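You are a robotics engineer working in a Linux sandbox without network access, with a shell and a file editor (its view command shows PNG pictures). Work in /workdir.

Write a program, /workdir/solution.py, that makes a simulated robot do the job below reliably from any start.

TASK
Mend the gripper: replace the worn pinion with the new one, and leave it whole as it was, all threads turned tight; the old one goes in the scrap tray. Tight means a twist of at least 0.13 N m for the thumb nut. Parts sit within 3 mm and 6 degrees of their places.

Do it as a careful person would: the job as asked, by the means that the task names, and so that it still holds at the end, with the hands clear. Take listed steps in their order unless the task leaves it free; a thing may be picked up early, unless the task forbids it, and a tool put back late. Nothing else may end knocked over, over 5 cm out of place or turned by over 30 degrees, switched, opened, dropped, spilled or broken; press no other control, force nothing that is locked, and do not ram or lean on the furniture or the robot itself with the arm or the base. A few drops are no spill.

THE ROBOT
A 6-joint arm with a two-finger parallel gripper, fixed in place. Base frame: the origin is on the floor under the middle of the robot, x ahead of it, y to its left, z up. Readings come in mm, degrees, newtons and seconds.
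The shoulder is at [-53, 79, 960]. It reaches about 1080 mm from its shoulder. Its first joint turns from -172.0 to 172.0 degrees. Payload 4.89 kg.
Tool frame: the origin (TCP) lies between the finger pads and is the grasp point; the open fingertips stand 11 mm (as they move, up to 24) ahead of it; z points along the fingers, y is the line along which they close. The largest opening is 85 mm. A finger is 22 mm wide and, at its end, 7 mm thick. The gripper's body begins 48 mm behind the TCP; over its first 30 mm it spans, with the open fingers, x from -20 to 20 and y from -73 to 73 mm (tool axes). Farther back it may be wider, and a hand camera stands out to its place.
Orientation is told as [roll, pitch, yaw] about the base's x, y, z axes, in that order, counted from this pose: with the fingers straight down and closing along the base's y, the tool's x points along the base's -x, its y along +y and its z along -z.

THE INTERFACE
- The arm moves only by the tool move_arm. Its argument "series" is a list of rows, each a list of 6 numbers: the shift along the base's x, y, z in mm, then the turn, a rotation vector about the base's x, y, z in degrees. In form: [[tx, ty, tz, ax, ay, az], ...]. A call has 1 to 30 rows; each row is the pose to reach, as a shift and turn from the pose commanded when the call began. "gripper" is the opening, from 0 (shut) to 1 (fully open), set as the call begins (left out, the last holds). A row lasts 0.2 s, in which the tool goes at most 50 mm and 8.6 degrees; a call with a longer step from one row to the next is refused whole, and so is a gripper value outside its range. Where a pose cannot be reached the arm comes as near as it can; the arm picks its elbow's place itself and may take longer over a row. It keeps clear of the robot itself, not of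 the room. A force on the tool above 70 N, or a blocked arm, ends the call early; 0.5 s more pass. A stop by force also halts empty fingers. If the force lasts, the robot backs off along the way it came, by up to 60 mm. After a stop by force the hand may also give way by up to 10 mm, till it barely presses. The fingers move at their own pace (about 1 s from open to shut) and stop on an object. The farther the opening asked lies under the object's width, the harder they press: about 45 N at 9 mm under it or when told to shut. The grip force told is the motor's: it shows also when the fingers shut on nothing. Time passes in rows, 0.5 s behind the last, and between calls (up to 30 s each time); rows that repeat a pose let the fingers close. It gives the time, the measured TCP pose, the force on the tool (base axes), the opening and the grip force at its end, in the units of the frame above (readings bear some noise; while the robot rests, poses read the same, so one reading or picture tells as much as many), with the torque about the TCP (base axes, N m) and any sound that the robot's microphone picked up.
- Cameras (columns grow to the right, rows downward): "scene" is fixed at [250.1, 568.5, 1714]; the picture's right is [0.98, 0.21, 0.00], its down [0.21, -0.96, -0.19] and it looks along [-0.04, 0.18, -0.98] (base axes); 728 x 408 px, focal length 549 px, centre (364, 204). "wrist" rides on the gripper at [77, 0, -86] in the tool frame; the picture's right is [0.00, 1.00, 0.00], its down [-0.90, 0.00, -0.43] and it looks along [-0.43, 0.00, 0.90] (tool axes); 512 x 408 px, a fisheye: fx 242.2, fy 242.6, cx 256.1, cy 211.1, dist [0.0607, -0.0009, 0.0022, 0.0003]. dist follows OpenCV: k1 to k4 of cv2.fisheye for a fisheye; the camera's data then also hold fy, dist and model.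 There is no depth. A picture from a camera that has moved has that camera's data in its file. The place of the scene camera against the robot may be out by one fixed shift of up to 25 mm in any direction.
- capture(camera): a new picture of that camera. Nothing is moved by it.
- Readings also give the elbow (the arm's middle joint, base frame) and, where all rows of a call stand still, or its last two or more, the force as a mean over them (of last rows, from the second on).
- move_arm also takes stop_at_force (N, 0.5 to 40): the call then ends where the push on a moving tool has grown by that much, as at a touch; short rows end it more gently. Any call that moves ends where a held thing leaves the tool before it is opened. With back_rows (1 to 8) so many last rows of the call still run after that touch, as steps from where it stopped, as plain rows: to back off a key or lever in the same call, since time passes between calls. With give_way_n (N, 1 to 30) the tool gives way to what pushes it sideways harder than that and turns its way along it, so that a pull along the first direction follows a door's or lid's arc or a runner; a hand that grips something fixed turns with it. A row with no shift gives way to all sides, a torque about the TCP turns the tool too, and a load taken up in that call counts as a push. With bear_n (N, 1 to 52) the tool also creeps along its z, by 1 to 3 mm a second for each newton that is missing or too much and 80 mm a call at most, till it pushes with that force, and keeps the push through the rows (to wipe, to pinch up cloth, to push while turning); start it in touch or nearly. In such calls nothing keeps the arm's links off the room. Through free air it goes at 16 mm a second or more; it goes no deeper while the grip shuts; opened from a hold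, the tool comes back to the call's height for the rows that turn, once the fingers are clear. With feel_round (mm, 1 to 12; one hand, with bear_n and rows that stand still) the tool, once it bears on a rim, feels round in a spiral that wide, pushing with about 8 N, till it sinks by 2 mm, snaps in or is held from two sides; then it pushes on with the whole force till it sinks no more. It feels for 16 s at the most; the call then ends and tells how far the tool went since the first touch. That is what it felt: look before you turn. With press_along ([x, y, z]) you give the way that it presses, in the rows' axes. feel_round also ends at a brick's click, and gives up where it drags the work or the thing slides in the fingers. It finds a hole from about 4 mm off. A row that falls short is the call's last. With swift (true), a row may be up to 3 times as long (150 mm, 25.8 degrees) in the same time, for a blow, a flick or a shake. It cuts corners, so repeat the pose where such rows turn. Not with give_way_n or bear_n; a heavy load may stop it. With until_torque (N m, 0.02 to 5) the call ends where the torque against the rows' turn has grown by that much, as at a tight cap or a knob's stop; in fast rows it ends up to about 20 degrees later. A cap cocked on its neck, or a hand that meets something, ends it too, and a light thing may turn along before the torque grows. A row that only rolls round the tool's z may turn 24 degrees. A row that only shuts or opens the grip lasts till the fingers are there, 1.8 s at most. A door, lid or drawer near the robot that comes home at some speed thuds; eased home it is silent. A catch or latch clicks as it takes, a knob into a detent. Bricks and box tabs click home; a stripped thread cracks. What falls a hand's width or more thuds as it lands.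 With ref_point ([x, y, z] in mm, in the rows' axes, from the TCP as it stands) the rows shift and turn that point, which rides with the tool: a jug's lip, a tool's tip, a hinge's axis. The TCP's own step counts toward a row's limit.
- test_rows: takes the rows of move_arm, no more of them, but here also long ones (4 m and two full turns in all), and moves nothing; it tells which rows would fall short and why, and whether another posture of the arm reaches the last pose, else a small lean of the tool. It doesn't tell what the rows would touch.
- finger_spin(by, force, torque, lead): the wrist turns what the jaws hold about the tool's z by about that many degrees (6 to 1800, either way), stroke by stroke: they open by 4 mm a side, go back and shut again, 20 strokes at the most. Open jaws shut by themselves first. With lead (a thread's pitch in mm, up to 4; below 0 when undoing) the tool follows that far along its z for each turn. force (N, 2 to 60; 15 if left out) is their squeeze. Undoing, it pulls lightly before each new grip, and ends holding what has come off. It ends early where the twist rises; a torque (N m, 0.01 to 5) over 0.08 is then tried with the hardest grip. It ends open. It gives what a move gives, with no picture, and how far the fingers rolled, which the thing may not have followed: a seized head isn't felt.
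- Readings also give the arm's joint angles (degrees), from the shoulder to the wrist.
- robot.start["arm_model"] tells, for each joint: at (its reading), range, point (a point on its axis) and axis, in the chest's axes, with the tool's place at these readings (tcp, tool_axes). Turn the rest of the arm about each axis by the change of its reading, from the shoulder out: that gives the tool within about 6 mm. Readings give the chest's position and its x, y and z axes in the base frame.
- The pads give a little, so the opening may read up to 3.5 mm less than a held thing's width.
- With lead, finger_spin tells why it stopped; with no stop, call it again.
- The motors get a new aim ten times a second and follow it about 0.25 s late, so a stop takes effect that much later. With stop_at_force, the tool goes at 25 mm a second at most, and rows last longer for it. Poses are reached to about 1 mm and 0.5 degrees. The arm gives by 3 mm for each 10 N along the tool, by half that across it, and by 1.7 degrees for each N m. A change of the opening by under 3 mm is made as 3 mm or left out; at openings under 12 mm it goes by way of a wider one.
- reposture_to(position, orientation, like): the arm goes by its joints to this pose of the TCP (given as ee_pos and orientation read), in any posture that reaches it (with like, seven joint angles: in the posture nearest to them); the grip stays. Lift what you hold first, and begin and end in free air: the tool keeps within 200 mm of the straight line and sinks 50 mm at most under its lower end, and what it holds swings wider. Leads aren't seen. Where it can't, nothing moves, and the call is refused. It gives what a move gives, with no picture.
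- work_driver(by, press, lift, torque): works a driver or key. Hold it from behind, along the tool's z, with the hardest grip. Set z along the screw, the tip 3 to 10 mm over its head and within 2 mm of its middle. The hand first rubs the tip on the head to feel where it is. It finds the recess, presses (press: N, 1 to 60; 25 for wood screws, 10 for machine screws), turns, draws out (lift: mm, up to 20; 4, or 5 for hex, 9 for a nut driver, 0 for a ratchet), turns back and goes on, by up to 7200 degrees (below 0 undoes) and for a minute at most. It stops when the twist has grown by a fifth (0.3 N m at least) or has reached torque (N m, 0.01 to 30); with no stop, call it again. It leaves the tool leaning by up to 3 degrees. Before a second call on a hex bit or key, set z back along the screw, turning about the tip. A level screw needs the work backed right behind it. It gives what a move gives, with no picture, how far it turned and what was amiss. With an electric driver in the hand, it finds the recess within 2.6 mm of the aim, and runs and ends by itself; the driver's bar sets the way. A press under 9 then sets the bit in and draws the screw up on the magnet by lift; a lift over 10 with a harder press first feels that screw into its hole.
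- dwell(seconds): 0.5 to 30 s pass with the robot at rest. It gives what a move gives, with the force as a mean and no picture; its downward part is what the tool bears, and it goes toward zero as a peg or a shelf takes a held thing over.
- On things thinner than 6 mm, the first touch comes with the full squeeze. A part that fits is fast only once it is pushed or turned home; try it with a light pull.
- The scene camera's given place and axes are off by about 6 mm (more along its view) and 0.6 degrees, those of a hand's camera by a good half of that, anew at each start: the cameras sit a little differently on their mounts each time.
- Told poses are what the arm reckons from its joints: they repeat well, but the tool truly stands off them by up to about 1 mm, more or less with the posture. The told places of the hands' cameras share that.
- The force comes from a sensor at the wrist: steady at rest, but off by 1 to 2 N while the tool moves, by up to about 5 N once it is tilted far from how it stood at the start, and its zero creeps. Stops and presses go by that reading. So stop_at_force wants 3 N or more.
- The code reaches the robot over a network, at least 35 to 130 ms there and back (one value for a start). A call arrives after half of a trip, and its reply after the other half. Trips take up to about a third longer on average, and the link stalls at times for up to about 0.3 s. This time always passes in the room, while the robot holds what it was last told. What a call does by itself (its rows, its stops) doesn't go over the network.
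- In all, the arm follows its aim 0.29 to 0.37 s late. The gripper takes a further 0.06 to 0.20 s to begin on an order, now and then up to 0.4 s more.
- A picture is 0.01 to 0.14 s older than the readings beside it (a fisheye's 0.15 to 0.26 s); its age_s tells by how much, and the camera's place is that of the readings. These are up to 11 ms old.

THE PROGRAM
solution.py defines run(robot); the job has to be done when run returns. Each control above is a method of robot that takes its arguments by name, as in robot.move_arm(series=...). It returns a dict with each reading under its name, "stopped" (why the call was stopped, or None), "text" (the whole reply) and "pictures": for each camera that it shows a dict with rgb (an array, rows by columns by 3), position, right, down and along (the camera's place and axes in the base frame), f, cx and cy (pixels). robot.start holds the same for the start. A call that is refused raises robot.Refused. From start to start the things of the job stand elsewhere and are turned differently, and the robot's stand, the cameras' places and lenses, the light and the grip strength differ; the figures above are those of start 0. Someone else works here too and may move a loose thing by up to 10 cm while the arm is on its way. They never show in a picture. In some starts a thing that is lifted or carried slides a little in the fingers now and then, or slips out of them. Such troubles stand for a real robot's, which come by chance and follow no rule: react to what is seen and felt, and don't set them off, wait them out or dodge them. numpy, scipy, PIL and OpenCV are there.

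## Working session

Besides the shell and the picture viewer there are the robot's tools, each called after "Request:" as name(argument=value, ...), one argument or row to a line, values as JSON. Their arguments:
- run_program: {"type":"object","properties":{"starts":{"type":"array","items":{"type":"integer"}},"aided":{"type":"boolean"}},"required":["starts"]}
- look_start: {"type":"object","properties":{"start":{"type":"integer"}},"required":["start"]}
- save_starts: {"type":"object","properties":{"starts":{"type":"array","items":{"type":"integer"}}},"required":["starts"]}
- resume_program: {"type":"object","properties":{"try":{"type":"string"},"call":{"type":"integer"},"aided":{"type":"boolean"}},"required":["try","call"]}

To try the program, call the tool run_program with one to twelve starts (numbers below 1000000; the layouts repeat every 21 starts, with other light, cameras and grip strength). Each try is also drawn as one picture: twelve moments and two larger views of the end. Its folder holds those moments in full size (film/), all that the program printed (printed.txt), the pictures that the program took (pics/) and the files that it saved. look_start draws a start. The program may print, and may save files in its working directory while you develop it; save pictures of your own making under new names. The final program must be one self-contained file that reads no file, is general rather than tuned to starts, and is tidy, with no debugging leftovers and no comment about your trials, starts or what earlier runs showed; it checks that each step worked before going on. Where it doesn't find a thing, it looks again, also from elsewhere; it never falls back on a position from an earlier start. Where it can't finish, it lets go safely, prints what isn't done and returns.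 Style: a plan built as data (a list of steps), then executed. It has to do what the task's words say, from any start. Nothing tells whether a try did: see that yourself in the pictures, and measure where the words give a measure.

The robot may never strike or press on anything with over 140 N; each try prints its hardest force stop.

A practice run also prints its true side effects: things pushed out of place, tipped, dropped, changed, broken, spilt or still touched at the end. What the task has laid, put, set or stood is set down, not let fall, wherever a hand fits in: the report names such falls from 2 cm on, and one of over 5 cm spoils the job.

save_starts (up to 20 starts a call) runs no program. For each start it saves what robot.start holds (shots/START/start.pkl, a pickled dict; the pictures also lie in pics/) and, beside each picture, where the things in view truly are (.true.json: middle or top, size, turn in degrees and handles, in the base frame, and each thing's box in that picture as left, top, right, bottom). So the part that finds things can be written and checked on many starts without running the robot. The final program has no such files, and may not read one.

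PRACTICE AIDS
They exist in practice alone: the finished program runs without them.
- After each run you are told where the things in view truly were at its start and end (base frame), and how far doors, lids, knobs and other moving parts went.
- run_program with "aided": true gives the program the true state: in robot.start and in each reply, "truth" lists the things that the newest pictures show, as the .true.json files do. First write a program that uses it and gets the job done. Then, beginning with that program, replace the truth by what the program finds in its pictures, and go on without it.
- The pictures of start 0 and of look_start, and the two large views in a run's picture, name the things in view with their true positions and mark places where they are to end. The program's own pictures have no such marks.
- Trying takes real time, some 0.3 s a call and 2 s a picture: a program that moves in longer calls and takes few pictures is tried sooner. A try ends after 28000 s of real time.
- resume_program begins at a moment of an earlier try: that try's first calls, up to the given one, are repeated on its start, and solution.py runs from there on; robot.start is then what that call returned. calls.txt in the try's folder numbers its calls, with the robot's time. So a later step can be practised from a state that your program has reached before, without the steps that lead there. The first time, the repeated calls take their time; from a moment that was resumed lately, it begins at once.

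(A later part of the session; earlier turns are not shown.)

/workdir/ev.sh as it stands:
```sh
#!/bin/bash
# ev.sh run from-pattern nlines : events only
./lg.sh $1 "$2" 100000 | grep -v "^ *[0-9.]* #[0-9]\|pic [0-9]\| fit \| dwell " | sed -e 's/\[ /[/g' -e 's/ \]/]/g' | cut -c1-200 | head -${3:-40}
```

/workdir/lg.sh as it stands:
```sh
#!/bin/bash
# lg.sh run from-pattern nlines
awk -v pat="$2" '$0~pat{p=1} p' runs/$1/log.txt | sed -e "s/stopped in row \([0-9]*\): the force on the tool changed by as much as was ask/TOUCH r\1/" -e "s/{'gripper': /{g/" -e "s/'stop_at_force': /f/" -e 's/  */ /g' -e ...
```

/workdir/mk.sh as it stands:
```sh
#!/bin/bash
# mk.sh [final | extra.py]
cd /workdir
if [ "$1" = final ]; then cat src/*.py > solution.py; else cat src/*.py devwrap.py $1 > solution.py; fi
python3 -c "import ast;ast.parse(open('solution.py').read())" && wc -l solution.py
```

Request:
run_program(
  starts=[20,105,106,107,108,109,110,111,112,113,114,115],
)

```text
start 20: the program ran to its end; ended at 921 s after 503 calls; force stops 0; side effects: none; picture: runs/031_start20/film.png
truly, at the start (base frame, mm): new pinion middle [58.0, 719.0, 751.0], turned -43.0 degrees; gear cover middle [210.0, 720.0, 835.0], turned 0.0 degrees; thumb nut middle [132.0, 720.0, 850.0], turned 0.0 degrees; gripper finger middle [171.0, 720.0, 876.0], turned 0.0 degrees; thumb nut middle [288.0, 720.0, 850.0], turned 0.0 degrees; gripper finger middle [249.0, 720.0, 876.0], turned -180.0 degrees; scrap tray top [460.0, 610.0, 744.0], turned 0.0 degrees
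truly, at the end (base frame, mm): gear cover middle [210.0, 720.0, 835.0], turned 0.0 degrees; thumb nut middle [132.0, 720.0, 850.0], turned 47.0 degrees; gripper finger middle [171.0, 720.0, 876.0], turned 0.0 degrees; thumb nut middle [288.0, 720.0, 850.0], turned 39.0 degrees; gripper finger middle [249.0, 720.0, 876.0], turned 180.0 degrees; worn pinion middle [460.0, 610.0, 755.0], turned 0.0 degrees; scrap tray top [460.0, 610.0, 744.0], turned 0.0 degrees; leaflet middle [301.0, 947.0, 873.0], turned 17.0 degrees; scrap tray middle [460.0, 610.0, 752.0], turned 0.0 degrees
The gripper is mended, and the worn pinion lies in the scrap tray.

start 105: the program ran to its end; ended at 910 s after 494 calls; force stops 0; side effects: none; picture: runs/031_start105/film.png
truly, at the start (base frame, mm): new pinion middle [141.0, 609.0, 751.0], turned 129.0 degrees; gear cover middle [210.0, 770.0, 835.0], turned 0.0 degrees; thumb nut middle [132.0, 770.0, 850.0], turned 0.0 degrees; gripper finger middle [171.0, 770.0, 876.0], turned 0.0 degrees; thumb nut middle [288.0, 770.0, 850.0], turned 0.0 degrees; gripper finger middle [249.0, 770.0, 876.0], turned -180.0 degrees; scrap tray top [353.0, 766.0, 744.0], turned 94.0 degrees
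truly, at the end (base frame, mm): gear cover middle [210.0, 770.0, 835.0], turned 0.0 degrees; thumb nut middle [132.0, 770.0, 850.0], turned 52.0 degrees; gripper finger middle [172.0, 770.0, 876.0], turned 0.0 degrees; thumb nut middle [288.0, 770.0, 850.0], turned -139.0 degrees; gripper finger middle [248.0, 770.0, 876.0], turned 180.0 degrees; worn pinion middle [353.0, 767.0, 755.0], turned 180.0 degrees; scrap tray top [353.0, 766.0, 744.0], turned 94.0 degrees; scrap tray middle [353.0, 766.0, 752.0], turned 94.0 degrees; leaflet middle [96.0, 1033.0, 873.0], turned 16.0 degrees
The gripper is mended, and the worn pinion lies in the scrap tray.

start 106: the program ran to its end; ended at 888 s after 496 calls; force stops 0; side effects: none; picture: runs/031_start106/film.png
truly, at the start (base frame, mm): new pinion middle [25.0, 796.0, 751.0], turned 143.0 degrees; gear cover middle [210.0, 870.0, 835.0], turned 0.0 degrees; thumb nut middle [132.0, 870.0, 850.0], turned 0.0 degrees; gripper finger middle [171.0, 870.0, 876.0], turned 0.0 degrees; thumb nut middle [288.0, 870.0, 850.0], turned 0.0 degrees; gripper finger middle [249.0, 870.0, 876.0], turned -180.0 degrees; scrap tray top [460.0, 760.0, 744.0], turned 0.0 degrees
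truly, at the end (base frame, mm): gear cover middle [210.0, 870.0, 835.0], turned 0.0 degrees; thumb nut middle [132.0, 870.0, 850.0], turned 46.0 degrees; gripper finger middle [171.0, 870.0, 876.0], turned 1.0 degrees; thumb nut middle [288.0, 870.0, 850.0], turned 89.0 degrees; gripper finger middle [249.0, 870.0, 876.0], turned 180.0 degrees; worn pinion middle [460.0, 760.0, 755.0], turned 0.0 degrees; scrap tray top [460.0, 760.0, 744.0], turned 0.0 degrees; leaflet middle [137.0, 1106.0, 873.0], turned -2.0 degrees; scrap tray middle [460.0, 760.0, 752.0], turned 0.0 degrees
The gripper is mended, and the worn pinion lies in the scrap tray.

start 107: the program ran to its end; ended at 888 s after 497 calls; force stops 0; side effects: none; picture: runs/031_start107/film.png
truly, at the start (base frame, mm): new pinion middle [246.0, 850.0, 751.0], turned 117.0 degrees; gear cover middle [310.0, 770.0, 835.0], turned 0.0 degrees; thumb nut middle [232.0, 770.0, 850.0], turned 0.0 degrees; gripper finger middle [271.0, 770.0, 876.0], turned 0.0 degrees; thumb nut middle [388.0, 770.0, 850.0], turned 0.0 degrees; gripper finger middle [349.0, 770.0, 876.0], turned -180.0 degrees; scrap tray top [560.0, 660.0, 744.0], turned 0.0 degrees
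truly, at the end (base frame, mm): gear cover middle [310.0, 770.0, 835.0], turned 0.0 degrees; thumb nut middle [232.0, 770.0, 850.0], turned 42.0 degrees; gripper finger middle [270.0, 770.0, 876.0], turned 0.0 degrees; thumb nut middle [388.0, 770.0, 850.0], turned 32.0 degrees; gripper finger middle [348.0, 770.0, 876.0], turned 180.0 degrees; worn pinion middle [560.0, 660.0, 755.0], turned 0.0 degrees; scrap tray top [560.0, 660.0, 744.0], turned 0.0 degrees; leaflet middle [273.0, 1056.0, 873.0], turned 15.0 degrees; scrap tray middle [560.0, 660.0, 752.0], turned 0.0 degrees
The gripper is mended, and the worn pinion lies in the scrap tray.

start 108: the program ran to its end; ended at 961 s after 511 calls; force stops 0; side effects: none; picture: runs/031_start108/film.png
truly, at the start (base frame, mm): new pinion middle [70.0, 689.0, 751.0], turned -178.0 degrees; gear cover middle [210.0, 820.0, 835.0], turned 0.0 degrees; toothed slide middle [219.0, 825.0, 835.0], turned -180.0 degrees; thumb nut middle [132.0, 820.0, 850.0], turned 0.0 degrees; gripper finger middle [171.0, 820.0, 876.0], turned 0.0 degrees; thumb nut middle [288.0, 820.0, 850.0], turned 0.0 degrees; gripper finger middle [249.0, 820.0, 876.0], turned -180.0 degrees; scrap tray top [372.0, 804.0, 744.0], turned -158.0 degrees
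truly, at the end (base frame, mm): gear cover middle [210.0, 820.0, 835.0], turned 0.0 degrees; thumb nut middle [132.0, 820.0, 850.0], turned -115.0 degrees; gripper finger middle [172.0, 820.0, 876.0], turned 0.0 degrees; thumb nut middle [288.0, 820.0, 850.0], turned -170.0 degrees; gripper finger middle [249.0, 820.0, 876.0], turned -180.0 degrees; worn pinion middle [372.0, 804.0, 755.0], turned 30.0 degrees; scrap tray top [372.0, 804.0, 744.0], turned -158.0 degrees; leaflet middle [277.0, 1071.0, 873.0], turned -3.0 degrees; scrap tray middle [372.0, 804.0, 752.0], turned -158.0 degrees; tennis ball middle [562.0, 777.0, 777.0], turned 23.0 degrees; blue dish middle [562.0, 777.0, 751.0], turned 23.0 degrees
remove cover: it slipped out of the jaws; trying again
screw_on right nut: the jaws shut to 0 mm, not to about 21 mm; trying again
The gripper is mended, and the worn pinion lies in the scrap tray.

start 109: the program ran to its end; ended at 893 s after 498 calls; force stops 0; side effects: none; picture: runs/031_start109/film.png
truly, at the start (base frame, mm): new pinion middle [459.0, 509.0, 751.0], turned -75.0 degrees; gear cover middle [728.0, 502.0, 835.0], turned -45.0 degrees; thumb nut middle [673.0, 557.0, 850.0], turned -45.0 degrees; gripper finger middle [701.0, 529.0, 876.0], turned -45.0 degrees; thumb nut middle [783.0, 447.0, 850.0], turned -45.0 degrees; gripper finger middle [756.0, 475.0, 876.0], turned 135.0 degrees; scrap tray top [827.0, 247.0, 744.0], turned -45.0 degrees
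truly, at the end (base frame, mm): gear cover middle [728.0, 502.0, 835.0], turned -45.0 degrees; thumb nut middle [673.0, 557.0, 850.0], turned -38.0 degrees; gripper finger middle [702.0, 529.0, 876.0], turned -45.0 degrees; thumb nut middle [783.0, 447.0, 850.0], turned -3.0 degrees; gripper finger middle [755.0, 475.0, 876.0], turned 135.0 degrees; worn pinion middle [827.0, 249.0, 755.0], turned -45.0 degrees; scrap tray top [827.0, 247.0, 744.0], turned -45.0 degrees; leaflet middle [852.0, 686.0, 873.0], turned -43.0 degrees; scrap tray middle [827.0, 247.0, 752.0], turned -45.0 degrees; tennis ball middle [973.0, 292.0, 777.0], turned -13.0 degrees; blue dish middle [973.0, 292.0, 751.0], turned -13.0 degrees
The gripper is mended, and the worn pinion lies in the scrap tray.

start 110: the program ran to its end; ended at 920 s after 505 calls; force stops 0; side effects: none; picture: runs/031_start110/film.png
truly, at the start (base frame, mm): new pinion middle [94.0, 640.0, 751.0], turned 177.0 degrees; gear cover middle [210.0, 820.0, 835.0], turned 0.0 degrees; thumb nut middle [132.0, 820.0, 850.0], turned 0.0 degrees; gripper finger middle [171.0, 820.0, 876.0], turned 0.0 degrees; thumb nut middle [288.0, 820.0, 850.0], turned 0.0 degrees; gripper finger middle [249.0, 820.0, 876.0], turned -180.0 degrees; scrap tray top [351.0, 812.0, 744.0], turned -146.0 degrees
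truly, at the end (base frame, mm): gear cover middle [210.0, 820.0, 835.0], turned 0.0 degrees; thumb nut middle [132.0, 820.0, 850.0], turned 139.0 degrees; gripper finger middle [172.0, 820.0, 876.0], turned 0.0 degrees; thumb nut middle [288.0, 820.0, 850.0], turned 69.0 degrees; gripper finger middle [248.0, 820.0, 876.0], turned 180.0 degrees; worn pinion middle [351.0, 813.0, 755.0], turned -180.0 degrees; scrap tray top [351.0, 812.0, 744.0], turned -146.0 degrees; scrap tray middle [351.0, 812.0, 752.0], turned -146.0 degrees; leaflet middle [228.0, 1115.0, 873.0], turned 6.0 degrees; tennis ball middle [586.0, 785.0, 777.0], turned -13.0 degrees; blue dish middle [586.0, 785.0, 751.0], turned -13.0 degrees
The gripper is mended, and the worn pinion lies in the scrap tray.

start 111: the program ran to its end; ended at 916 s after 507 calls; force stops 0; side effects: none; picture: runs/031_start111/film.png
truly, at the start (base frame, mm): new pinion middle [373.0, 631.0, 751.0], turned 158.0 degrees; gear cover middle [260.0, 720.0, 835.0], turned 0.0 degrees; toothed slide middle [269.0, 725.0, 835.0], turned -180.0 degrees; thumb nut middle [182.0, 720.0, 850.0], turned 0.0 degrees; gripper finger middle [221.0, 720.0, 876.0], turned 0.0 degrees; thumb nut middle [338.0, 720.0, 850.0], turned 0.0 degrees; gripper finger middle [299.0, 720.0, 876.0], turned -180.0 degrees; scrap tray top [510.0, 610.0, 744.0], turned 0.0 degrees
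truly, at the end (base frame, mm): gear cover middle [260.0, 720.0, 835.0], turned 0.0 degrees; thumb nut middle [182.0, 720.0, 850.0], turned 44.0 degrees; gripper finger middle [221.0, 720.0, 876.0], turned 0.0 degrees; thumb nut middle [338.0, 720.0, 850.0], turned 33.0 degrees; gripper finger middle [298.0, 720.0, 876.0], turned -180.0 degrees; worn pinion middle [510.0, 610.0, 755.0], turned 0.0 degrees; scrap tray top [510.0, 610.0, 744.0], turned 0.0 degrees; leaflet middle [167.0, 931.0, 873.0], turned 6.0 degrees; scrap tray middle [510.0, 610.0, 752.0], turned 0.0 degrees; tennis ball middle [639.0, 736.0, 777.0], turned -14.0 degrees; blue dish middle [639.0, 736.0, 751.0], turned -14.0 degrees
unscrew right nut: it did not come down on the place that was meant; trying again
The gripper is mended, and the worn pinion lies in the scrap tray.

start 112: the program ran to its end; ended at 967 s after 566 calls; force stops 0; side effects: none; picture: runs/031_start112/film.png
truly, at the start (base frame, mm): new pinion middle [303.0, 797.0, 751.0], turned -110.0 degrees; gear cover middle [160.0, 770.0, 835.0], turned 0.0 degrees; toothed slide middle [151.0, 765.0, 835.0], turned 0.0 degrees; toothed slide middle [169.0, 775.0, 835.0], turned -180.0 degrees; thumb nut middle [82.0, 770.0, 850.0], turned 0.0 degrees; gripper finger middle [121.0, 770.0, 876.0], turned 0.0 degrees; thumb nut middle [238.0, 770.0, 850.0], turned 0.0 degrees; gripper finger middle [199.0, 770.0, 876.0], turned -180.0 degrees; scrap tray top [297.0, 697.0, 744.0], turned 6.0 degrees; scrap tray middle [297.0, 697.0, 752.0], turned 6.0 degrees
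truly, at the end (base frame, mm): gear cover middle [160.0, 770.0, 835.0], turned 0.0 degrees; thumb nut middle [82.0, 770.0, 850.0], turned 142.0 degrees; gripper finger middle [120.0, 770.0, 876.0], turned 0.0 degrees; thumb nut middle [238.0, 770.0, 850.0], turned 160.0 degrees; gripper finger middle [198.0, 770.0, 876.0], turned 180.0 degrees; worn pinion middle [297.0, 697.0, 755.0], turned 22.0 degrees; scrap tray top [297.0, 697.0, 744.0], turned 6.0 degrees; scrap tray middle [297.0, 697.0, 752.0], turned 6.0 degrees; leaflet middle [29.0, 1021.0, 873.0], turned -7.0 degrees; tennis ball middle [515.0, 801.0, 777.0], turned 11.0 degrees; blue dish middle [515.0, 801.0, 751.0], turned 11.0 degrees
click_on right finger: it has slid in the jaws; trying again
The gripper is mended, and the worn pinion lies in the scrap tray.

start 113: the program ran to its end; ended at 880 s after 528 calls; force stops 0; side effects: none; picture: runs/031_start113/film.png
truly, at the start (base frame, mm): new pinion middle [253.0, 934.0, 751.0], turned 68.0 degrees; gear cover middle [210.0, 820.0, 835.0], turned 0.0 degrees; thumb nut middle [132.0, 820.0, 850.0], turned 0.0 degrees; gripper finger middle [171.0, 820.0, 876.0], turned 0.0 degrees; thumb nut middle [288.0, 820.0, 850.0], turned 0.0 degrees; gripper finger middle [249.0, 820.0, 876.0], turned -180.0 degrees; scrap tray top [460.0, 710.0, 744.0], turned 0.0 degrees
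truly, at the end (base frame, mm): gear cover middle [210.0, 820.0, 835.0], turned 0.0 degrees; thumb nut middle [132.0, 820.0, 850.0], turned 63.0 degrees; gripper finger middle [172.0, 820.0, 876.0], turned 0.0 degrees; thumb nut middle [288.0, 820.0, 850.0], turned 36.0 degrees; gripper finger middle [248.0, 820.0, 876.0], turned 180.0 degrees; worn pinion middle [460.0, 710.0, 755.0], turned 0.0 degrees; scrap tray top [460.0, 710.0, 744.0], turned 0.0 degrees; leaflet middle [195.0, 1102.0, 873.0], turned 9.0 degrees; scrap tray middle [460.0, 710.0, 752.0], turned 0.0 degrees; tennis ball middle [520.0, 922.0, 777.0], turned 14.0 degrees; blue dish middle [520.0, 922.0, 751.0], turned 14.0 degrees
The gripper is mended, and the worn pinion lies in the scrap tray.

start 114: the program ran to its end; ended at 888 s after 498 calls; force stops 0; side effects: none; picture: runs/031_start114/film.png
truly, at the start (base frame, mm): new pinion middle [86.0, 651.0, 751.0], turned -63.0 degrees; gear cover middle [260.0, 720.0, 835.0], turned 0.0 degrees; thumb nut middle [182.0, 720.0, 850.0], turned 0.0 degrees; gripper finger middle [221.0, 720.0, 876.0], turned 0.0 degrees; thumb nut middle [338.0, 720.0, 850.0], turned 0.0 degrees; gripper finger middle [299.0, 720.0, 876.0], turned -180.0 degrees; scrap tray top [510.0, 610.0, 744.0], turned 0.0 degrees
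truly, at the end (base frame, mm): gear cover middle [260.0, 720.0, 835.0], turned 0.0 degrees; thumb nut middle [182.0, 720.0, 850.0], turned 48.0 degrees; gripper finger middle [221.0, 720.0, 876.0], turned 0.0 degrees; thumb nut middle [338.0, 720.0, 850.0], turned 52.0 degrees; gripper finger middle [299.0, 720.0, 876.0], turned -180.0 degrees; worn pinion middle [509.0, 611.0, 755.0], turned 0.0 degrees; scrap tray top [510.0, 610.0, 744.0], turned 0.0 degrees; leaflet middle [212.0, 936.0, 873.0], turned -19.0 degrees; tennis ball middle [553.0, 782.0, 777.0], turned -18.0 degrees; scrap tray middle [510.0, 610.0, 752.0], turned 0.0 degrees; blue dish middle [553.0, 782.0, 751.0], turned -18.0 degrees
The gripper is mended, and the worn pinion lies in the scrap tray.

start 115: the program ran to its end; ended at 894 s after 505 calls; force stops 0; side effects: none; picture: runs/031_start115/film.png
truly, at the start (base frame, mm): new pinion middle [26.0, 791.0, 751.0], turned 50.0 degrees; gear cover middle [160.0, 770.0, 835.0], turned 0.0 degrees; toothed slide middle [151.0, 765.0, 835.0], turned 0.0 degrees; toothed slide middle [169.0, 775.0, 835.0], turned -180.0 degrees; thumb nut middle [82.0, 770.0, 850.0], turned 0.0 degrees; gripper finger middle [121.0, 770.0, 876.0], turned 0.0 degrees; thumb nut middle [238.0, 770.0, 850.0], turned 0.0 degrees; gripper finger middle [199.0, 770.0, 876.0], turned -180.0 degrees; scrap tray top [334.0, 770.0, 744.0], turned -24.0 degrees
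truly, at the end (base frame, mm): gear cover middle [160.0, 770.0, 835.0], turned 0.0 degrees; toothed slide middle [151.0, 765.0, 835.0], turned 0.0 degrees; toothed slide middle [168.0, 776.0, 835.0], turned -180.0 degrees; thumb nut middle [82.0, 770.0, 850.0], turned 51.0 degrees; gripper finger middle [121.0, 770.0, 876.0], turned 0.0 degrees; thumb nut middle [238.0, 770.0, 850.0], turned 28.0 degrees; gripper finger middle [198.0, 770.0, 876.0], turned -180.0 degrees; worn pinion middle [334.0, 771.0, 755.0], turned -30.0 degrees; scrap tray top [334.0, 770.0, 744.0], turned -25.0 degrees; leaflet middle [211.0, 1024.0, 873.0], turned 6.0 degrees; scrap tray middle [334.0, 770.0, 752.0], turned -25.0 degrees
The gripper is mended, and the worn pinion lies in the scrap tray.
```

View /workdir/runs/031_start108/film.png

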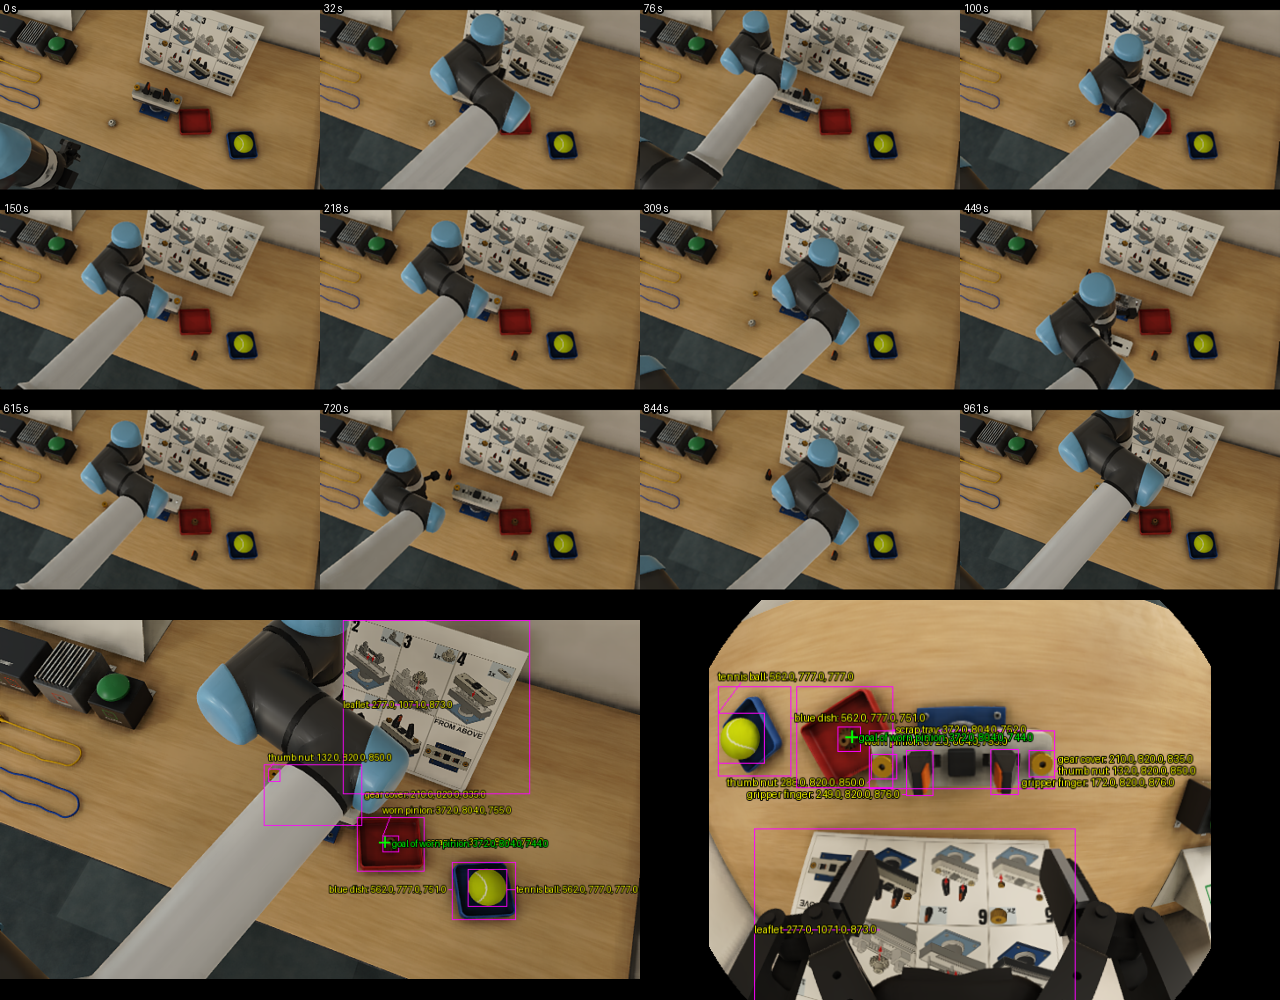

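```bash
cd /workdir; ls runs/031_start108 runs/031_start108/film; ls runs/031_start108/pics | wc -l; cat runs/031_start111/printed.txt; cp solution.py final_v1.py; cp -r src src_v5
```

```text
runs/031_start108:
calls.txt
film
film.png
pics
printed.txt
solution.py

runs/031_start108/film:
00_0s.png
01_32s.png
02_76s.png
03_100s.png
04_150s.png
05_218s.png
06_309s.png
07_449s.png
08_615s.png
09_720s.png
10_844s.png
11_961s.png
136
unscrew right nut: it did not come down on the place that was meant; trying again
The gripper is mended, and the worn pinion lies in the scrap tray.
```

```bash
cd /workdir; ./mk.sh
```

```text
2024 solution.py
```

Request:
run_program(
  starts=[111,116,117,118,119,120,121,122,123,124,125,126],
)

```text
start 111: the program ran to its end; ended at 893 s after 499 calls; force stops 0; side effects: none; picture: runs/032_start111/film.png
truly, at the start (base frame, mm): new pinion middle [373.0, 631.0, 751.0], turned 158.0 degrees; gear cover middle [260.0, 720.0, 835.0], turned 0.0 degrees; toothed slide middle [269.0, 725.0, 835.0], turned -180.0 degrees; thumb nut middle [182.0, 720.0, 850.0], turned 0.0 degrees; gripper finger middle [221.0, 720.0, 876.0], turned 0.0 degrees; thumb nut middle [338.0, 720.0, 850.0], turned 0.0 degrees; gripper finger middle [299.0, 720.0, 876.0], turned -180.0 degrees; scrap tray top [510.0, 610.0, 744.0], turned 0.0 degrees
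truly, at the end (base frame, mm): gear cover middle [260.0, 720.0, 835.0], turned 0.0 degrees; thumb nut middle [182.0, 720.0, 850.0], turned 44.0 degrees; gripper finger middle [222.0, 720.0, 876.0], turned 0.0 degrees; thumb nut middle [338.0, 720.0, 850.0], turned 33.0 degrees; gripper finger middle [299.0, 720.0, 876.0], turned -179.0 degrees; worn pinion middle [510.0, 610.0, 755.0], turned 0.0 degrees; scrap tray top [510.0, 610.0, 744.0], turned 0.0 degrees; leaflet middle [167.0, 931.0, 873.0], turned 6.0 degrees; scrap tray middle [510.0, 610.0, 752.0], turned 0.0 degrees; tennis ball middle [639.0, 736.0, 777.0], turned -14.0 degrees; blue dish middle [639.0, 736.0, 751.0], turned -14.0 degrees
The gripper is mended, and the worn pinion lies in the scrap tray.
clock 892.7

start 116: the program ran to its end; ended at 874 s after 501 calls; force stops 0; side effects: none; picture: runs/032_start116/film.png
truly, at the start (base frame, mm): new pinion middle [210.0, 642.0, 751.0], turned 28.0 degrees; gear cover middle [110.0, 820.0, 835.0], turned 0.0 degrees; toothed slide middle [101.0, 815.0, 835.0], turned 0.0 degrees; toothed slide middle [119.0, 825.0, 835.0], turned -180.0 degrees; thumb nut middle [32.0, 820.0, 850.0], turned 0.0 degrees; gripper finger middle [71.0, 820.0, 876.0], turned 0.0 degrees; thumb nut middle [188.0, 820.0, 850.0], turned 0.0 degrees; gripper finger middle [149.0, 820.0, 876.0], turned -180.0 degrees; scrap tray top [262.0, 802.0, 744.0], turned 123.0 degrees
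truly, at the end (base frame, mm): gear cover middle [110.0, 820.0, 835.0], turned 0.0 degrees; thumb nut middle [32.0, 820.0, 850.0], turned 12.0 degrees; gripper finger middle [72.0, 820.0, 876.0], turned 0.0 degrees; thumb nut middle [188.0, 820.0, 850.0], turned 165.0 degrees; gripper finger middle [148.0, 820.0, 876.0], turned 180.0 degrees; worn pinion middle [262.0, 802.0, 755.0], turned 30.0 degrees; scrap tray top [262.0, 802.0, 744.0], turned 123.0 degrees; leaflet middle [147.0, 1019.0, 873.0], turned 8.0 degrees; scrap tray middle [262.0, 802.0, 752.0], turned 123.0 degrees
The gripper is mended, and the worn pinion lies in the scrap tray.
clock 874.0

start 117: the program ran to its end; ended at 941 s after 524 calls; force stops 0; side effects: none; picture: runs/032_start117/film.png
truly, at the start (base frame, mm): new pinion middle [211.0, 605.0, 751.0], turned 91.0 degrees; gear cover middle [160.0, 770.0, 835.0], turned 0.0 degrees; toothed slide middle [169.0, 775.0, 835.0], turned -180.0 degrees; thumb nut middle [82.0, 770.0, 850.0], turned 0.0 degrees; gripper finger middle [121.0, 770.0, 876.0], turned 0.0 degrees; thumb nut middle [238.0, 770.0, 850.0], turned 0.0 degrees; gripper finger middle [199.0, 770.0, 876.0], turned -180.0 degrees; scrap tray top [298.0, 752.0, 744.0], turned -72.0 degrees
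truly, at the end (base frame, mm): gear cover middle [160.0, 770.0, 835.0], turned 0.0 degrees; thumb nut middle [82.0, 770.0, 850.0], turned 52.0 degrees; gripper finger middle [121.0, 770.0, 876.0], turned 0.0 degrees; thumb nut middle [238.0, 770.0, 850.0], turned 41.0 degrees; gripper finger middle [198.0, 770.0, 876.0], turned 180.0 degrees; worn pinion middle [312.0, 745.0, 755.0], turned 30.0 degrees; scrap tray top [298.0, 752.0, 744.0], turned -72.0 degrees; scrap tray middle [298.0, 752.0, 752.0], turned -72.0 degrees; leaflet middle [80.0, 1011.0, 873.0], turned 15.0 degrees
click_on left finger: it has slid in the jaws; trying again
The gripper is mended, and the worn pinion lies in the scrap tray.
clock 940.8

start 118: the program ran to its end; ended at 870 s after 497 calls; force stops 0; side effects: none; picture: runs/032_start118/film.png
truly, at the start (base frame, mm): new pinion middle [89.0, 715.0, 751.0], turned -126.0 degrees; gear cover middle [260.0, 820.0, 835.0], turned 0.0 degrees; thumb nut middle [182.0, 820.0, 850.0], turned 0.0 degrees; gripper finger middle [221.0, 820.0, 876.0], turned 0.0 degrees; thumb nut middle [338.0, 820.0, 850.0], turned 0.0 degrees; gripper finger middle [299.0, 820.0, 876.0], turned -180.0 degrees; scrap tray top [280.0, 713.0, 744.0], turned -7.0 degrees
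truly, at the end (base frame, mm): gear cover middle [260.0, 820.0, 835.0], turned 0.0 degrees; thumb nut middle [182.0, 820.0, 850.0], turned 46.0 degrees; gripper finger middle [222.0, 820.0, 876.0], turned 0.0 degrees; thumb nut middle [338.0, 820.0, 850.0], turned -173.0 degrees; gripper finger middle [299.0, 820.0, 876.0], turned -180.0 degrees; worn pinion middle [279.0, 713.0, 755.0], turned 0.0 degrees; scrap tray top [280.0, 713.0, 744.0], turned -7.0 degrees; leaflet middle [287.0, 1012.0, 873.0], turned 3.0 degrees; scrap tray middle [280.0, 713.0, 752.0], turned -7.0 degrees; tennis ball middle [640.0, 819.0, 777.0], turned -6.0 degrees
The gripper is mended, and the worn pinion lies in the scrap tray.
clock 870.1

start 119: the program ran to its end; ended at 983 s after 533 calls; force stops 0; side effects: none; picture: runs/032_start119/film.png
truly, at the start (base frame, mm): new pinion middle [362.0, 494.0, 751.0], turned -82.0 degrees; gear cover middle [622.0, 467.0, 835.0], turned -45.0 degrees; thumb nut middle [567.0, 522.0, 850.0], turned -45.0 degrees; gripper finger middle [595.0, 494.0, 876.0], turned -45.0 degrees; thumb nut middle [677.0, 412.0, 850.0], turned -45.0 degrees; gripper finger middle [650.0, 439.0, 876.0], turned 135.0 degrees; scrap tray top [721.0, 212.0, 744.0], turned -45.0 degrees
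truly, at the end (base frame, mm): gear cover middle [623.0, 466.0, 835.0], turned -45.0 degrees; thumb nut middle [567.0, 522.0, 850.0], turned -158.0 degrees; gripper finger middle [596.0, 493.0, 876.0], turned -45.0 degrees; thumb nut middle [677.0, 412.0, 850.0], turned -127.0 degrees; gripper finger middle [650.0, 439.0, 876.0], turned 135.0 degrees; worn pinion middle [721.0, 212.0, 755.0], turned -56.0 degrees; scrap tray top [721.0, 212.0, 744.0], turned -45.0 degrees; leaflet middle [776.0, 695.0, 873.0], turned -46.0 degrees; scrap tray middle [721.0, 212.0, 752.0], turned -45.0 degrees; tennis ball middle [971.0, 364.0, 777.0], turned -27.0 degrees; blue dish middle [971.0, 364.0, 751.0], turned -27.0 degrees
remove cover: it slipped out of the jaws; trying again
The gripper is mended, and the worn pinion lies in the scrap tray.
clock 982.8

start 120: the program ran to its end; ended at 879 s after 498 calls; force stops 0; side effects: none; picture: runs/032_start120/film.png
truly, at the start (base frame, mm): new pinion middle [25.0, 539.0, 751.0], turned -162.0 degrees; gear cover middle [160.0, 720.0, 835.0], turned 0.0 degrees; thumb nut middle [82.0, 720.0, 850.0], turned 0.0 degrees; gripper finger middle [121.0, 720.0, 876.0], turned 0.0 degrees; thumb nut middle [238.0, 720.0, 850.0], turned 0.0 degrees; gripper finger middle [199.0, 720.0, 876.0], turned -180.0 degrees; scrap tray top [183.0, 589.0, 744.0], turned 16.0 degrees; scrap tray middle [183.0, 589.0, 752.0], turned 16.0 degrees
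truly, at the end (base frame, mm): gear cover middle [160.0, 720.0, 835.0], turned 0.0 degrees; thumb nut middle [82.0, 720.0, 850.0], turned -125.0 degrees; gripper finger middle [122.0, 720.0, 876.0], turned 0.0 degrees; thumb nut middle [238.0, 720.0, 850.0], turned 39.0 degrees; gripper finger middle [198.0, 720.0, 876.0], turned -180.0 degrees; worn pinion middle [183.0, 589.0, 755.0], turned 0.0 degrees; scrap tray top [183.0, 589.0, 744.0], turned 16.0 degrees; scrap tray middle [183.0, 589.0, 752.0], turned 16.0 degrees; leaflet middle [94.0, 984.0, 873.0], turned -14.0 degrees
The gripper is mended, and the worn pinion lies in the scrap tray.
clock 878.6

start 121: the program ran to its end; ended at 1058 s after 598 calls; force stops 0; side effects: none; picture: runs/032_start121/film.png
truly, at the start (base frame, mm): new pinion middle [317.0, 602.0, 751.0], turned -48.0 degrees; gear cover middle [210.0, 720.0, 835.0], turned 0.0 degrees; toothed slide middle [219.0, 725.0, 835.0], turned -180.0 degrees; thumb nut middle [132.0, 720.0, 850.0], turned 0.0 degrees; gripper finger middle [171.0, 720.0, 876.0], turned 0.0 degrees; thumb nut middle [288.0, 720.0, 850.0], turned 0.0 degrees; gripper finger middle [249.0, 720.0, 876.0], turned -180.0 degrees; scrap tray top [460.0, 610.0, 744.0], turned 0.0 degrees; scrap tray middle [460.0, 610.0, 752.0], turned 0.0 degrees
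truly, at the end (base frame, mm): gear cover middle [210.0, 720.0, 835.0], turned 0.0 degrees; thumb nut middle [132.0, 720.0, 850.0], turned 137.0 degrees; gripper finger middle [172.0, 720.0, 876.0], turned 0.0 degrees; thumb nut middle [288.0, 720.0, 850.0], turned 32.0 degrees; gripper finger middle [248.0, 720.0, 876.0], turned 180.0 degrees; worn pinion middle [460.0, 610.0, 755.0], turned 0.0 degrees; scrap tray top [460.0, 610.0, 744.0], turned 0.0 degrees; leaflet middle [158.0, 985.0, 873.0], turned -2.0 degrees; scrap tray middle [460.0, 610.0, 752.0], turned 0.0 degrees
unscrew right nut: it slipped out of the jaws; trying again
put_in new pinion: it slipped out of the jaws; trying again
The gripper is mended, and the worn pinion lies in the scrap tray.
clock 1058.2

start 122: the program ran to its end; ended at 876 s after 510 calls; force stops 0; side effects: none; picture: runs/032_start122/film.png
truly, at the start (base frame, mm): new pinion middle [585.0, 632.0, 751.0], turned 36.0 degrees; gear cover middle [728.0, 502.0, 835.0], turned -45.0 degrees; thumb nut middle [673.0, 557.0, 850.0], turned -45.0 degrees; gripper finger middle [701.0, 529.0, 876.0], turned -45.0 degrees; thumb nut middle [783.0, 447.0, 850.0], turned -45.0 degrees; gripper finger middle [756.0, 475.0, 876.0], turned 135.0 degrees; scrap tray top [676.0, 372.0, 744.0], turned -133.0 degrees; scrap tray middle [676.0, 372.0, 752.0], turned -133.0 degrees
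truly, at the end (base frame, mm): gear cover middle [728.0, 502.0, 835.0], turned -45.0 degrees; thumb nut middle [673.0, 557.0, 850.0], turned 7.0 degrees; gripper finger middle [702.0, 529.0, 876.0], turned -45.0 degrees; thumb nut middle [783.0, 447.0, 850.0], turned -7.0 degrees; gripper finger middle [755.0, 475.0, 876.0], turned 135.0 degrees; worn pinion middle [676.0, 372.0, 755.0], turned -45.0 degrees; scrap tray top [676.0, 372.0, 744.0], turned -133.0 degrees; scrap tray middle [676.0, 372.0, 752.0], turned -133.0 degrees; leaflet middle [864.0, 790.0, 873.0], turned -38.0 degrees; tennis ball middle [960.0, 224.0, 777.0], turned -78.0 degrees; blue dish middle [960.0, 224.0, 751.0], turned -78.0 degrees
unscrew left nut: it did not come down on the place that was meant; trying again
The gripper is mended, and the worn pinion lies in the scrap tray.
clock 875.6

start 123: the program ran to its end; ended at 887 s after 492 calls; force stops 0; side effects: none; picture: runs/032_start123/film.png
truly, at the start (base frame, mm): new pinion middle [184.0, 684.0, 751.0], turned 79.0 degrees; gear cover middle [160.0, 820.0, 835.0], turned 0.0 degrees; thumb nut middle [82.0, 820.0, 850.0], turned 0.0 degrees; gripper finger middle [121.0, 820.0, 876.0], turned 0.0 degrees; thumb nut middle [238.0, 820.0, 850.0], turned 0.0 degrees; gripper finger middle [199.0, 820.0, 876.0], turned -180.0 degrees; scrap tray top [410.0, 710.0, 744.0], turned 0.0 degrees
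truly, at the end (base frame, mm): gear cover middle [160.0, 820.0, 835.0], turned 0.0 degrees; thumb nut middle [82.0, 820.0, 850.0], turned -113.0 degrees; gripper finger middle [122.0, 820.0, 876.0], turned 1.0 degrees; thumb nut middle [238.0, 820.0, 850.0], turned 42.0 degrees; gripper finger middle [198.0, 820.0, 876.0], turned 180.0 degrees; worn pinion middle [409.0, 710.0, 755.0], turned 0.0 degrees; scrap tray top [410.0, 710.0, 744.0], turned 0.0 degrees; leaflet middle [181.0, 1074.0, 873.0], turned -16.0 degrees; scrap tray middle [410.0, 710.0, 752.0], turned 0.0 degrees
The gripper is mended, and the worn pinion lies in the scrap tray.
clock 887.2

start 124: the program ran to its end; ended at 887 s after 496 calls; force stops 0; side effects: none; picture: runs/032_start124/film.png
truly, at the start (base frame, mm): new pinion middle [80.0, 765.0, 751.0], turned 52.0 degrees; gear cover middle [160.0, 870.0, 835.0], turned 0.0 degrees; toothed slide middle [169.0, 875.0, 835.0], turned -180.0 degrees; thumb nut middle [82.0, 870.0, 850.0], turned 0.0 degrees; gripper finger middle [121.0, 870.0, 876.0], turned 0.0 degrees; thumb nut middle [238.0, 870.0, 850.0], turned 0.0 degrees; gripper finger middle [199.0, 870.0, 876.0], turned -180.0 degrees; scrap tray top [317.0, 864.0, 744.0], turned -112.0 degrees
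truly, at the end (base frame, mm): gear cover middle [160.0, 870.0, 835.0], turned 0.0 degrees; thumb nut middle [82.0, 870.0, 850.0], turned 12.0 degrees; gripper finger middle [122.0, 870.0, 876.0], turned -1.0 degrees; thumb nut middle [238.0, 870.0, 850.0], turned -168.0 degrees; gripper finger middle [199.0, 870.0, 876.0], turned 180.0 degrees; worn pinion middle [313.0, 854.0, 755.0], turned 30.0 degrees; scrap tray top [317.0, 864.0, 744.0], turned -112.0 degrees; scrap tray middle [317.0, 864.0, 752.0], turned -112.0 degrees; leaflet middle [111.0, 1127.0, 873.0], turned 15.0 degrees; tennis ball middle [507.0, 845.0, 777.0], turned 9.0 degrees; blue dish middle [507.0, 845.0, 751.0], turned 9.0 degrees
The gripper is mended, and the worn pinion lies in the scrap tray.
clock 886.5

start 125: the program ran to its end; ended at 851 s after 500 calls; force stops 0; side effects: none; picture: runs/032_start125/film.png
truly, at the start (base frame, mm): new pinion middle [58.0, 719.0, 751.0], turned -43.0 degrees; gear cover middle [210.0, 720.0, 835.0], turned 0.0 degrees; thumb nut middle [132.0, 720.0, 850.0], turned 0.0 degrees; gripper finger middle [171.0, 720.0, 876.0], turned 0.0 degrees; thumb nut middle [288.0, 720.0, 850.0], turned 0.0 degrees; gripper finger middle [249.0, 720.0, 876.0], turned -180.0 degrees; scrap tray top [460.0, 610.0, 744.0], turned 0.0 degrees
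truly, at the end (base frame, mm): gear cover middle [210.0, 720.0, 835.0], turned 0.0 degrees; thumb nut middle [132.0, 720.0, 850.0], turned 34.0 degrees; gripper finger middle [172.0, 720.0, 876.0], turned 0.0 degrees; thumb nut middle [288.0, 720.0, 850.0], turned -10.0 degrees; gripper finger middle [248.0, 720.0, 876.0], turned 180.0 degrees; worn pinion middle [460.0, 610.0, 755.0], turned 0.0 degrees; scrap tray top [460.0, 610.0, 744.0], turned 0.0 degrees; leaflet middle [301.0, 947.0, 873.0], turned 17.0 degrees; scrap tray middle [460.0, 610.0, 752.0], turned 0.0 degrees
The gripper is mended, and the worn pinion lies in the scrap tray.
clock 850.6

start 126: the program ran to its end; ended at 885 s after 500 calls; force stops 0; side effects: none; picture: runs/032_start126/film.png
truly, at the start (base frame, mm): new pinion middle [141.0, 609.0, 751.0], turned 129.0 degrees; gear cover middle [210.0, 770.0, 835.0], turned 0.0 degrees; toothed slide middle [219.0, 775.0, 835.0], turned -180.0 degrees; thumb nut middle [132.0, 770.0, 850.0], turned 0.0 degrees; gripper finger middle [171.0, 770.0, 876.0], turned 0.0 degrees; thumb nut middle [288.0, 770.0, 850.0], turned 0.0 degrees; gripper finger middle [249.0, 770.0, 876.0], turned -180.0 degrees; scrap tray top [353.0, 766.0, 744.0], turned 94.0 degrees
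truly, at the end (base frame, mm): gear cover middle [210.0, 770.0, 835.0], turned 0.0 degrees; toothed slide middle [219.0, 775.0, 835.0], turned -180.0 degrees; thumb nut middle [132.0, 770.0, 850.0], turned 49.0 degrees; gripper finger middle [172.0, 770.0, 876.0], turned 0.0 degrees; thumb nut middle [288.0, 770.0, 850.0], turned -174.0 degrees; gripper finger middle [249.0, 770.0, 876.0], turned -180.0 degrees; worn pinion middle [354.0, 767.0, 755.0], turned -180.0 degrees; scrap tray top [353.0, 766.0, 744.0], turned 94.0 degrees; scrap tray middle [353.0, 766.0, 752.0], turned 94.0 degrees; leaflet middle [96.0, 1033.0, 873.0], turned 16.0 degrees
The gripper is mended, and the worn pinion lies in the scrap tray.
clock 885.1
```

```bash
cd /workdir; ./lg.sh 032_start122 "STEP..'unscrew', 'left" 200 | grep -B14 -A16 "did not come" | cut -c1-170 | head -50
```

```text
 201.2 #113 n1 {} [673.8 556.8 874.6] [-0.1 0.0 -167.3] F [0.5 -0.3 -0.3] Mz -0.01 w 31.5 
 205.3 #114 n17 {} [673.8 556.9 874.7] [-0.1 0.1 -127.6] F [0.2 -0.6 -0.3] Mz -0.01 w 31.5 
 206.8 #115 n1 {g0} [673.5 557.2 874.8] [-0.2 0.1 -127.6] F [-0.15 0.28 -0.02] Mz -0.01 w 20.3 
 210.7 #116 n16 {} [673.5 556.6 875.2] [0.0 0.2 -167.5] F [-0.1 0.6 0.1] Mz -0.01 w 20.3 
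 213.0 #118 n3 {} [673.5 556.6 878.7] [0.1 0.2 -167.6] F [0.4 -0.2 -0.7] Mz -0.02 w 20.3 
 215.6 #120 n3 {} [673.5 556.8 891.1] [0.0 0.2 -167.6] F [0.2 -0.5 -0.3] Mz -0.02 w 20.3 
 216.7 pic 019
 216.7 fit [ 0.44 -0.03 -0.16 0. -0.03 0. ] agree 0.90
 219.2 #123 n7 {} [594.3 622.0 799.8] [0.0 0.2 -167.6] F [0.0 -0.6 -0.4] Mz 0.02 w 20.3 
 220.2 pic 020
 220.2 fit [0.01 0.01 0.11 0. 0.16 0. ] agree 0.90
 220.2 > inspect left nut held [ 0.45 -0.02 -26.04 0. 0.14 0. ] 
 221.9 #126 n1 {} [594.6 622.0 794.8] [0.0 -0.3 -167.6] F [0.5 -0.2 -0.3] Mz 0.01 w 20.3 
 223.1 #127 n30 {f4} [594.8 621.9 789.7] [0.0 -0.3 -167.6] F [-0.3 -0.2 0.6] Mz 0.01 w 20.3 TOUCH r3e
 223.1 PRINT unscrew left nut: it did not come down on the place that was meant; trying again
 224.8 #128 n5 {} [594.7 621.8 859.6] [0.0 -0.3 -167.6] F [0.1 -0.2 -0.1] Mz -0.03 w 20.3 
 227.0 #129 n6 {} [580.4 721.0 800.5] [0.1 0.2 -167.6] F [0.2 -0.7 -0.3] Mz 0.0 w 20.3 
 228.0 pic 021
 228.0 fit [ 0.02 0.01 -0.12 0. 0.15 0. ] agree 0.90
 228.0 > inspect left nut held [ 0.47 -0.02 -26.16 0. 0.29 0. ] 
 229.7 #132 n1 {} [580.2 721.4 793.8] [0.2 0.1 -167.6] F [0.2 -0.3 0.0] Mz 0.0 w 20.3 
 230.6 #133 n1 {} [580.3 721.4 794.8] [0.1 -0.4 -167.6] F [0.1 -0.3 0.2] Mz -0.01 w 20.3 
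 233.7 #134 n30 {f4} [580.1 720.8 766.9] [0.1 -0.4 -167.6] F [0.6 -0.5 0.9] Mz 0.0 w 20.3 TOUCH r13
 234.9 #135 n1 {g34} [580.1 720.8 766.9] [0.1 -0.4 -167.6] F [0.28 -0.39 0.46] Mz -0.01 w 34.3 
 234.9 > let_go left nut loose [ 579.47 720.63 740.74 -0.12 0.08 -167.6 ] 
 236.0 #136 n2 {} [580.1 720.9 831.8] [0.1 -0.3 -167.6] F [0.6 -0.2 0.0] Mz -0.01 w 34.3 
 237.1 pic 022
 237.1 fit [-0.23 -1.09 0. 0. 0. 0. ] agree 0.93
 237.1 > still_there True left nut loose [ 579.91 720.48 740.74 -0.12 0.08 -167.6 ] 
 237.1 == STEP ('unscrew' 'right nut')
 238.8 #139 n3 {} [579.8 720.4 920.9] [0.1 -0.4 -167.6] F [0.0 -0.4 -0.5] Mz -0.01 w 34.3 
```

```bash
cd /workdir; for r in 119 121; do ./lg.sh 032_start$r "STEP" 2000 | grep -B6 -A3 "PRINT.*slipped" | cut -c1-190; echo; done; ./ev.sh 032_start119 "STEP..'remove', 'cover" 14; ./ev.sh 032_start121 "STEP..'put_in', 'new" 24
```

```text
 383.6 #201 n7 {f7} [622.6 466.9 867.9] [0.1 0.0 -45.2] F [-0.2 -0.9 0.6] Mz 0.02 w 39.6 
 385.1 #202 n1 {g0} [622.6 466.9 867.9] [0.1 0.0 -45.2] F [-0.47 -0.75 0.56] Mz 0.02 w 26.0 
 386.2 pic 028
 386.2 fit [ 0.13 -0.29 0.17 -0. -0.06 0. ] agree 0.80
 388.7 #205 n10 {} [622.4 467.0 906.6] [0.2 0.0 -45.2] F [0.3 -0.5 -0.3] Mz -0.02 w 0.0 stopped in row 9: the held thing left the tool; the commanded pose is 
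 388.7 !! seize cover Slipped('it slipped out of the jaws')
 388.7 PRINT remove cover: it slipped out of the jaws; trying again
 390.3 #206 n1 {g30} [622.4 467.0 906.7] [0.1 0.0 -45.2] F [0.72 -0.19 -0.32] Mz -0.02 w 30.0 
 392.2 #207 n5 {} [622.5 467.3 976.6] [0.2 0.0 -45.2] F [-0.1 -0.1 -0.3] Mz 0.0 w 30.0 
 395.0 #208 n5 {g76} [661.3 427.8 925.0] [0.1 0.0 -45.2] F [-0.1 -0.4 0.8] Mz 0.01 w 76.8 

 335.1 #183 n16 {} [289.0 719.7 874.2] [-0.1 -0.1 -138.0] F [-0.1 -0.1 -0.3] Mz 0.0 w 20.4 
 337.5 #185 n3 {} [289.3 719.7 877.8] [-0.1 -0.1 -138.1] F [0.5 -0.3 -0.5] Mz -0.01 w 20.4 
 340.0 #187 n3 {} [289.0 719.8 890.0] [-0.1 -0.1 -138.1] F [0.9 0.0 -0.9] Mz -0.01 w 20.4 
 341.1 pic 024
 341.1 fit [ 0.64 0.07 0.07 0. -0.04 0. ] agree 0.85
 343.3 #190 n7 {} [371.8 724.9 848.2] [-0.1 0.2 -137.6] F [0.4 -0.2 0.7] Mz -0.01 w 0.0 heard: thud | stopped in row 6: the held thing left the tool; the commanded pose is 
 343.3 PRINT unscrew right nut: it slipped out of the jaws; trying again
 344.8 #191 n1 {g30} [371.5 725.2 848.2] [-0.1 0.2 -137.6] F [0.27 -0.15 -0.04] Mz 0.0 w 30.0 
 346.5 #192 n5 {} [371.4 725.2 918.5] [-0.1 0.2 -137.6] F [0.3 -0.3 -0.1] Mz -0.02 w 30.0 
 348.9 #193 n4 {g76} [330.4 687.7 909.2] [-0.1 0.2 -137.6] F [0.5 -0.1 -0.9] Mz 0.01 w 76.4 
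--
 465.7 pic 044
 465.7 fit [ 0.36 0.16 0.01 -0. -0.05 0. ] agree 0.73
 467.8 #274 n6 {} [317.9 600.8 805.5] [0.1 0.0 4.1] F [0.6 0.0 -1.2] Mz -0.01 w 16.0 
 467.8 > seize new pinion held [ 0.71 0.16 -35.57 0. -0.05 0. ] 
 469.9 #275 n8 {} [209.5 718.9 909.2] [-0.3 0.1 -0.2] F [0.6 0.0 -0.6] Mz 0.01 w 0.0 heard: thud | stopped in row 8: the held thing left the tool; the commanded pose is 
 469.9 !! insert new pinion Slipped('it slipped out of the jaws')
 469.9 PRINT put_in new pinion: it slipped out of the jaws; trying again
 471.4 #276 n1 {g30} [209.8 718.6 909.2] [-0.2 0.2 -0.2] F [0.85 -0.42 -0.55] Mz 0.01 w 30.0 
 473.1 #277 n5 {} [209.7 718.5 979.2] [-0.1 0.2 -0.2] F [0.3 0.2 -0.9] Mz -0.02 w 30.0 
 479.9 #278 n28 {g40} [211.0 719.7 902.2] [0.1 -0.1 -180.0] F [0.8 0.0 -0.9] Mz 0.01 w 40.8 

 368.3 == STEP ('remove' 'cover')
 379.8 hold lean 0.0 cost 0 w 26 at [0. 0. 20.]
 388.7 !! seize cover Slipped('it slipped out of the jaws')
 388.7 PRINT remove cover: it slipped out of the jaws; trying again
 418.5 merit 1.63 tilt 0
 418.5 > examine True cover loose [622.78 467.05 815.14 0. 0. 134.93] 
 418.5 > find cover loose [622.78 467.05 815.14 0. 0. 134.93] 
 434.3 > still_there True cover loose [622.78 467.05 815.14 0. 0. 134.93] 
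 434.3 > spot False right nut lost [431.39 473.53 740.5 0.01 -0.1 -176.6] 
 436.1 hold lean 0 cost 0 w 26 at [0. 1. 21.]
 445.3 > seize cover held [0.06 -0.04 -52.95 0. 0.06 0.] 
 449.2 > inspect cover held [0.06 0.02 -52.97 0. 0. 0.] 
 456.6 > let_go cover loose [519.91 364.29 740.23 0.07 -0.07 134.8] 
 459.0 > still_there True cover loose [519.89 364.39 740.23 0.07 -0.07 134.93] 
 453.7 == STEP ('put_in' 'new pinion')
 458.4 > still_there True new pinion loose [318.14 601.2 739.32 0. 0. 4.42] 
 460.0 hold lean 0 cost 0 w 16 at [107. -118. -63.]
 467.8 > seize new pinion held [0.71 0.16 -35.57 0. -0.05 0.] 
 469.9 !! insert new pinion Slipped('it slipped out of the jaws')
 469.9 PRINT put_in new pinion: it slipped out of the jaws; trying again
 486.2 > in_seat False new pinion lost [210.15 718.87 873.63 -0.3 0.06 -0.2] 
 505.6 merit 1.74 tilt 125
 505.6 > examine True new pinion loose [235.54 629.07 759.06 -93.94 82.46 48.72] 
 505.6 > find new pinion loose [235.54 629.07 759.06 -93.94 82.46 48.72] 
 522.3 > still_there True new pinion loose [235.54 629.07 759.06 -93.94 82.46 48.72] 
 523.7 hold lean 0 cost 75 w 28 at [31. -83. -62.]
 531.7 > seize new pinion held [8.01 0.07 -15.06 -0. -124.78 180.] 
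 536.9 > inspect new pinion held [7.99 0.1 -16.08 -0. -124.85 180.] 
 543.4 > let_go new pinion loose [319.81 603.4 753.43 -6.21 89.84 4.04] 
 562.8 merit 1.44 tilt 88
 562.8 > examine True new pinion loose [320.5 603.35 755.19 -6.58 87.68 35.77] 
 576.5 > still_there True new pinion loose [320.5 603.35 755.19 -6.58 87.68 35.77] 
 578.1 hold lean 36 cost 16 w 28 at [121. -115. -59.]
 586.3 > seize new pinion held [-4.79 0.05 -23.93 -0. 51.63 31.47] 
 591.8 > inspect new pinion held [-4.79 0.04 -24.84 -0. 51.66 31.47] 
 597.8 > let_go new pinion loose [346.8 604.14 744.03 -1.31 20.02 35.97] 
 615.0 merit 1.59 tilt 0
 615.0 > examine True new pinion loose [340.33 604.91 739.32 0. 0. 21.57] 
```

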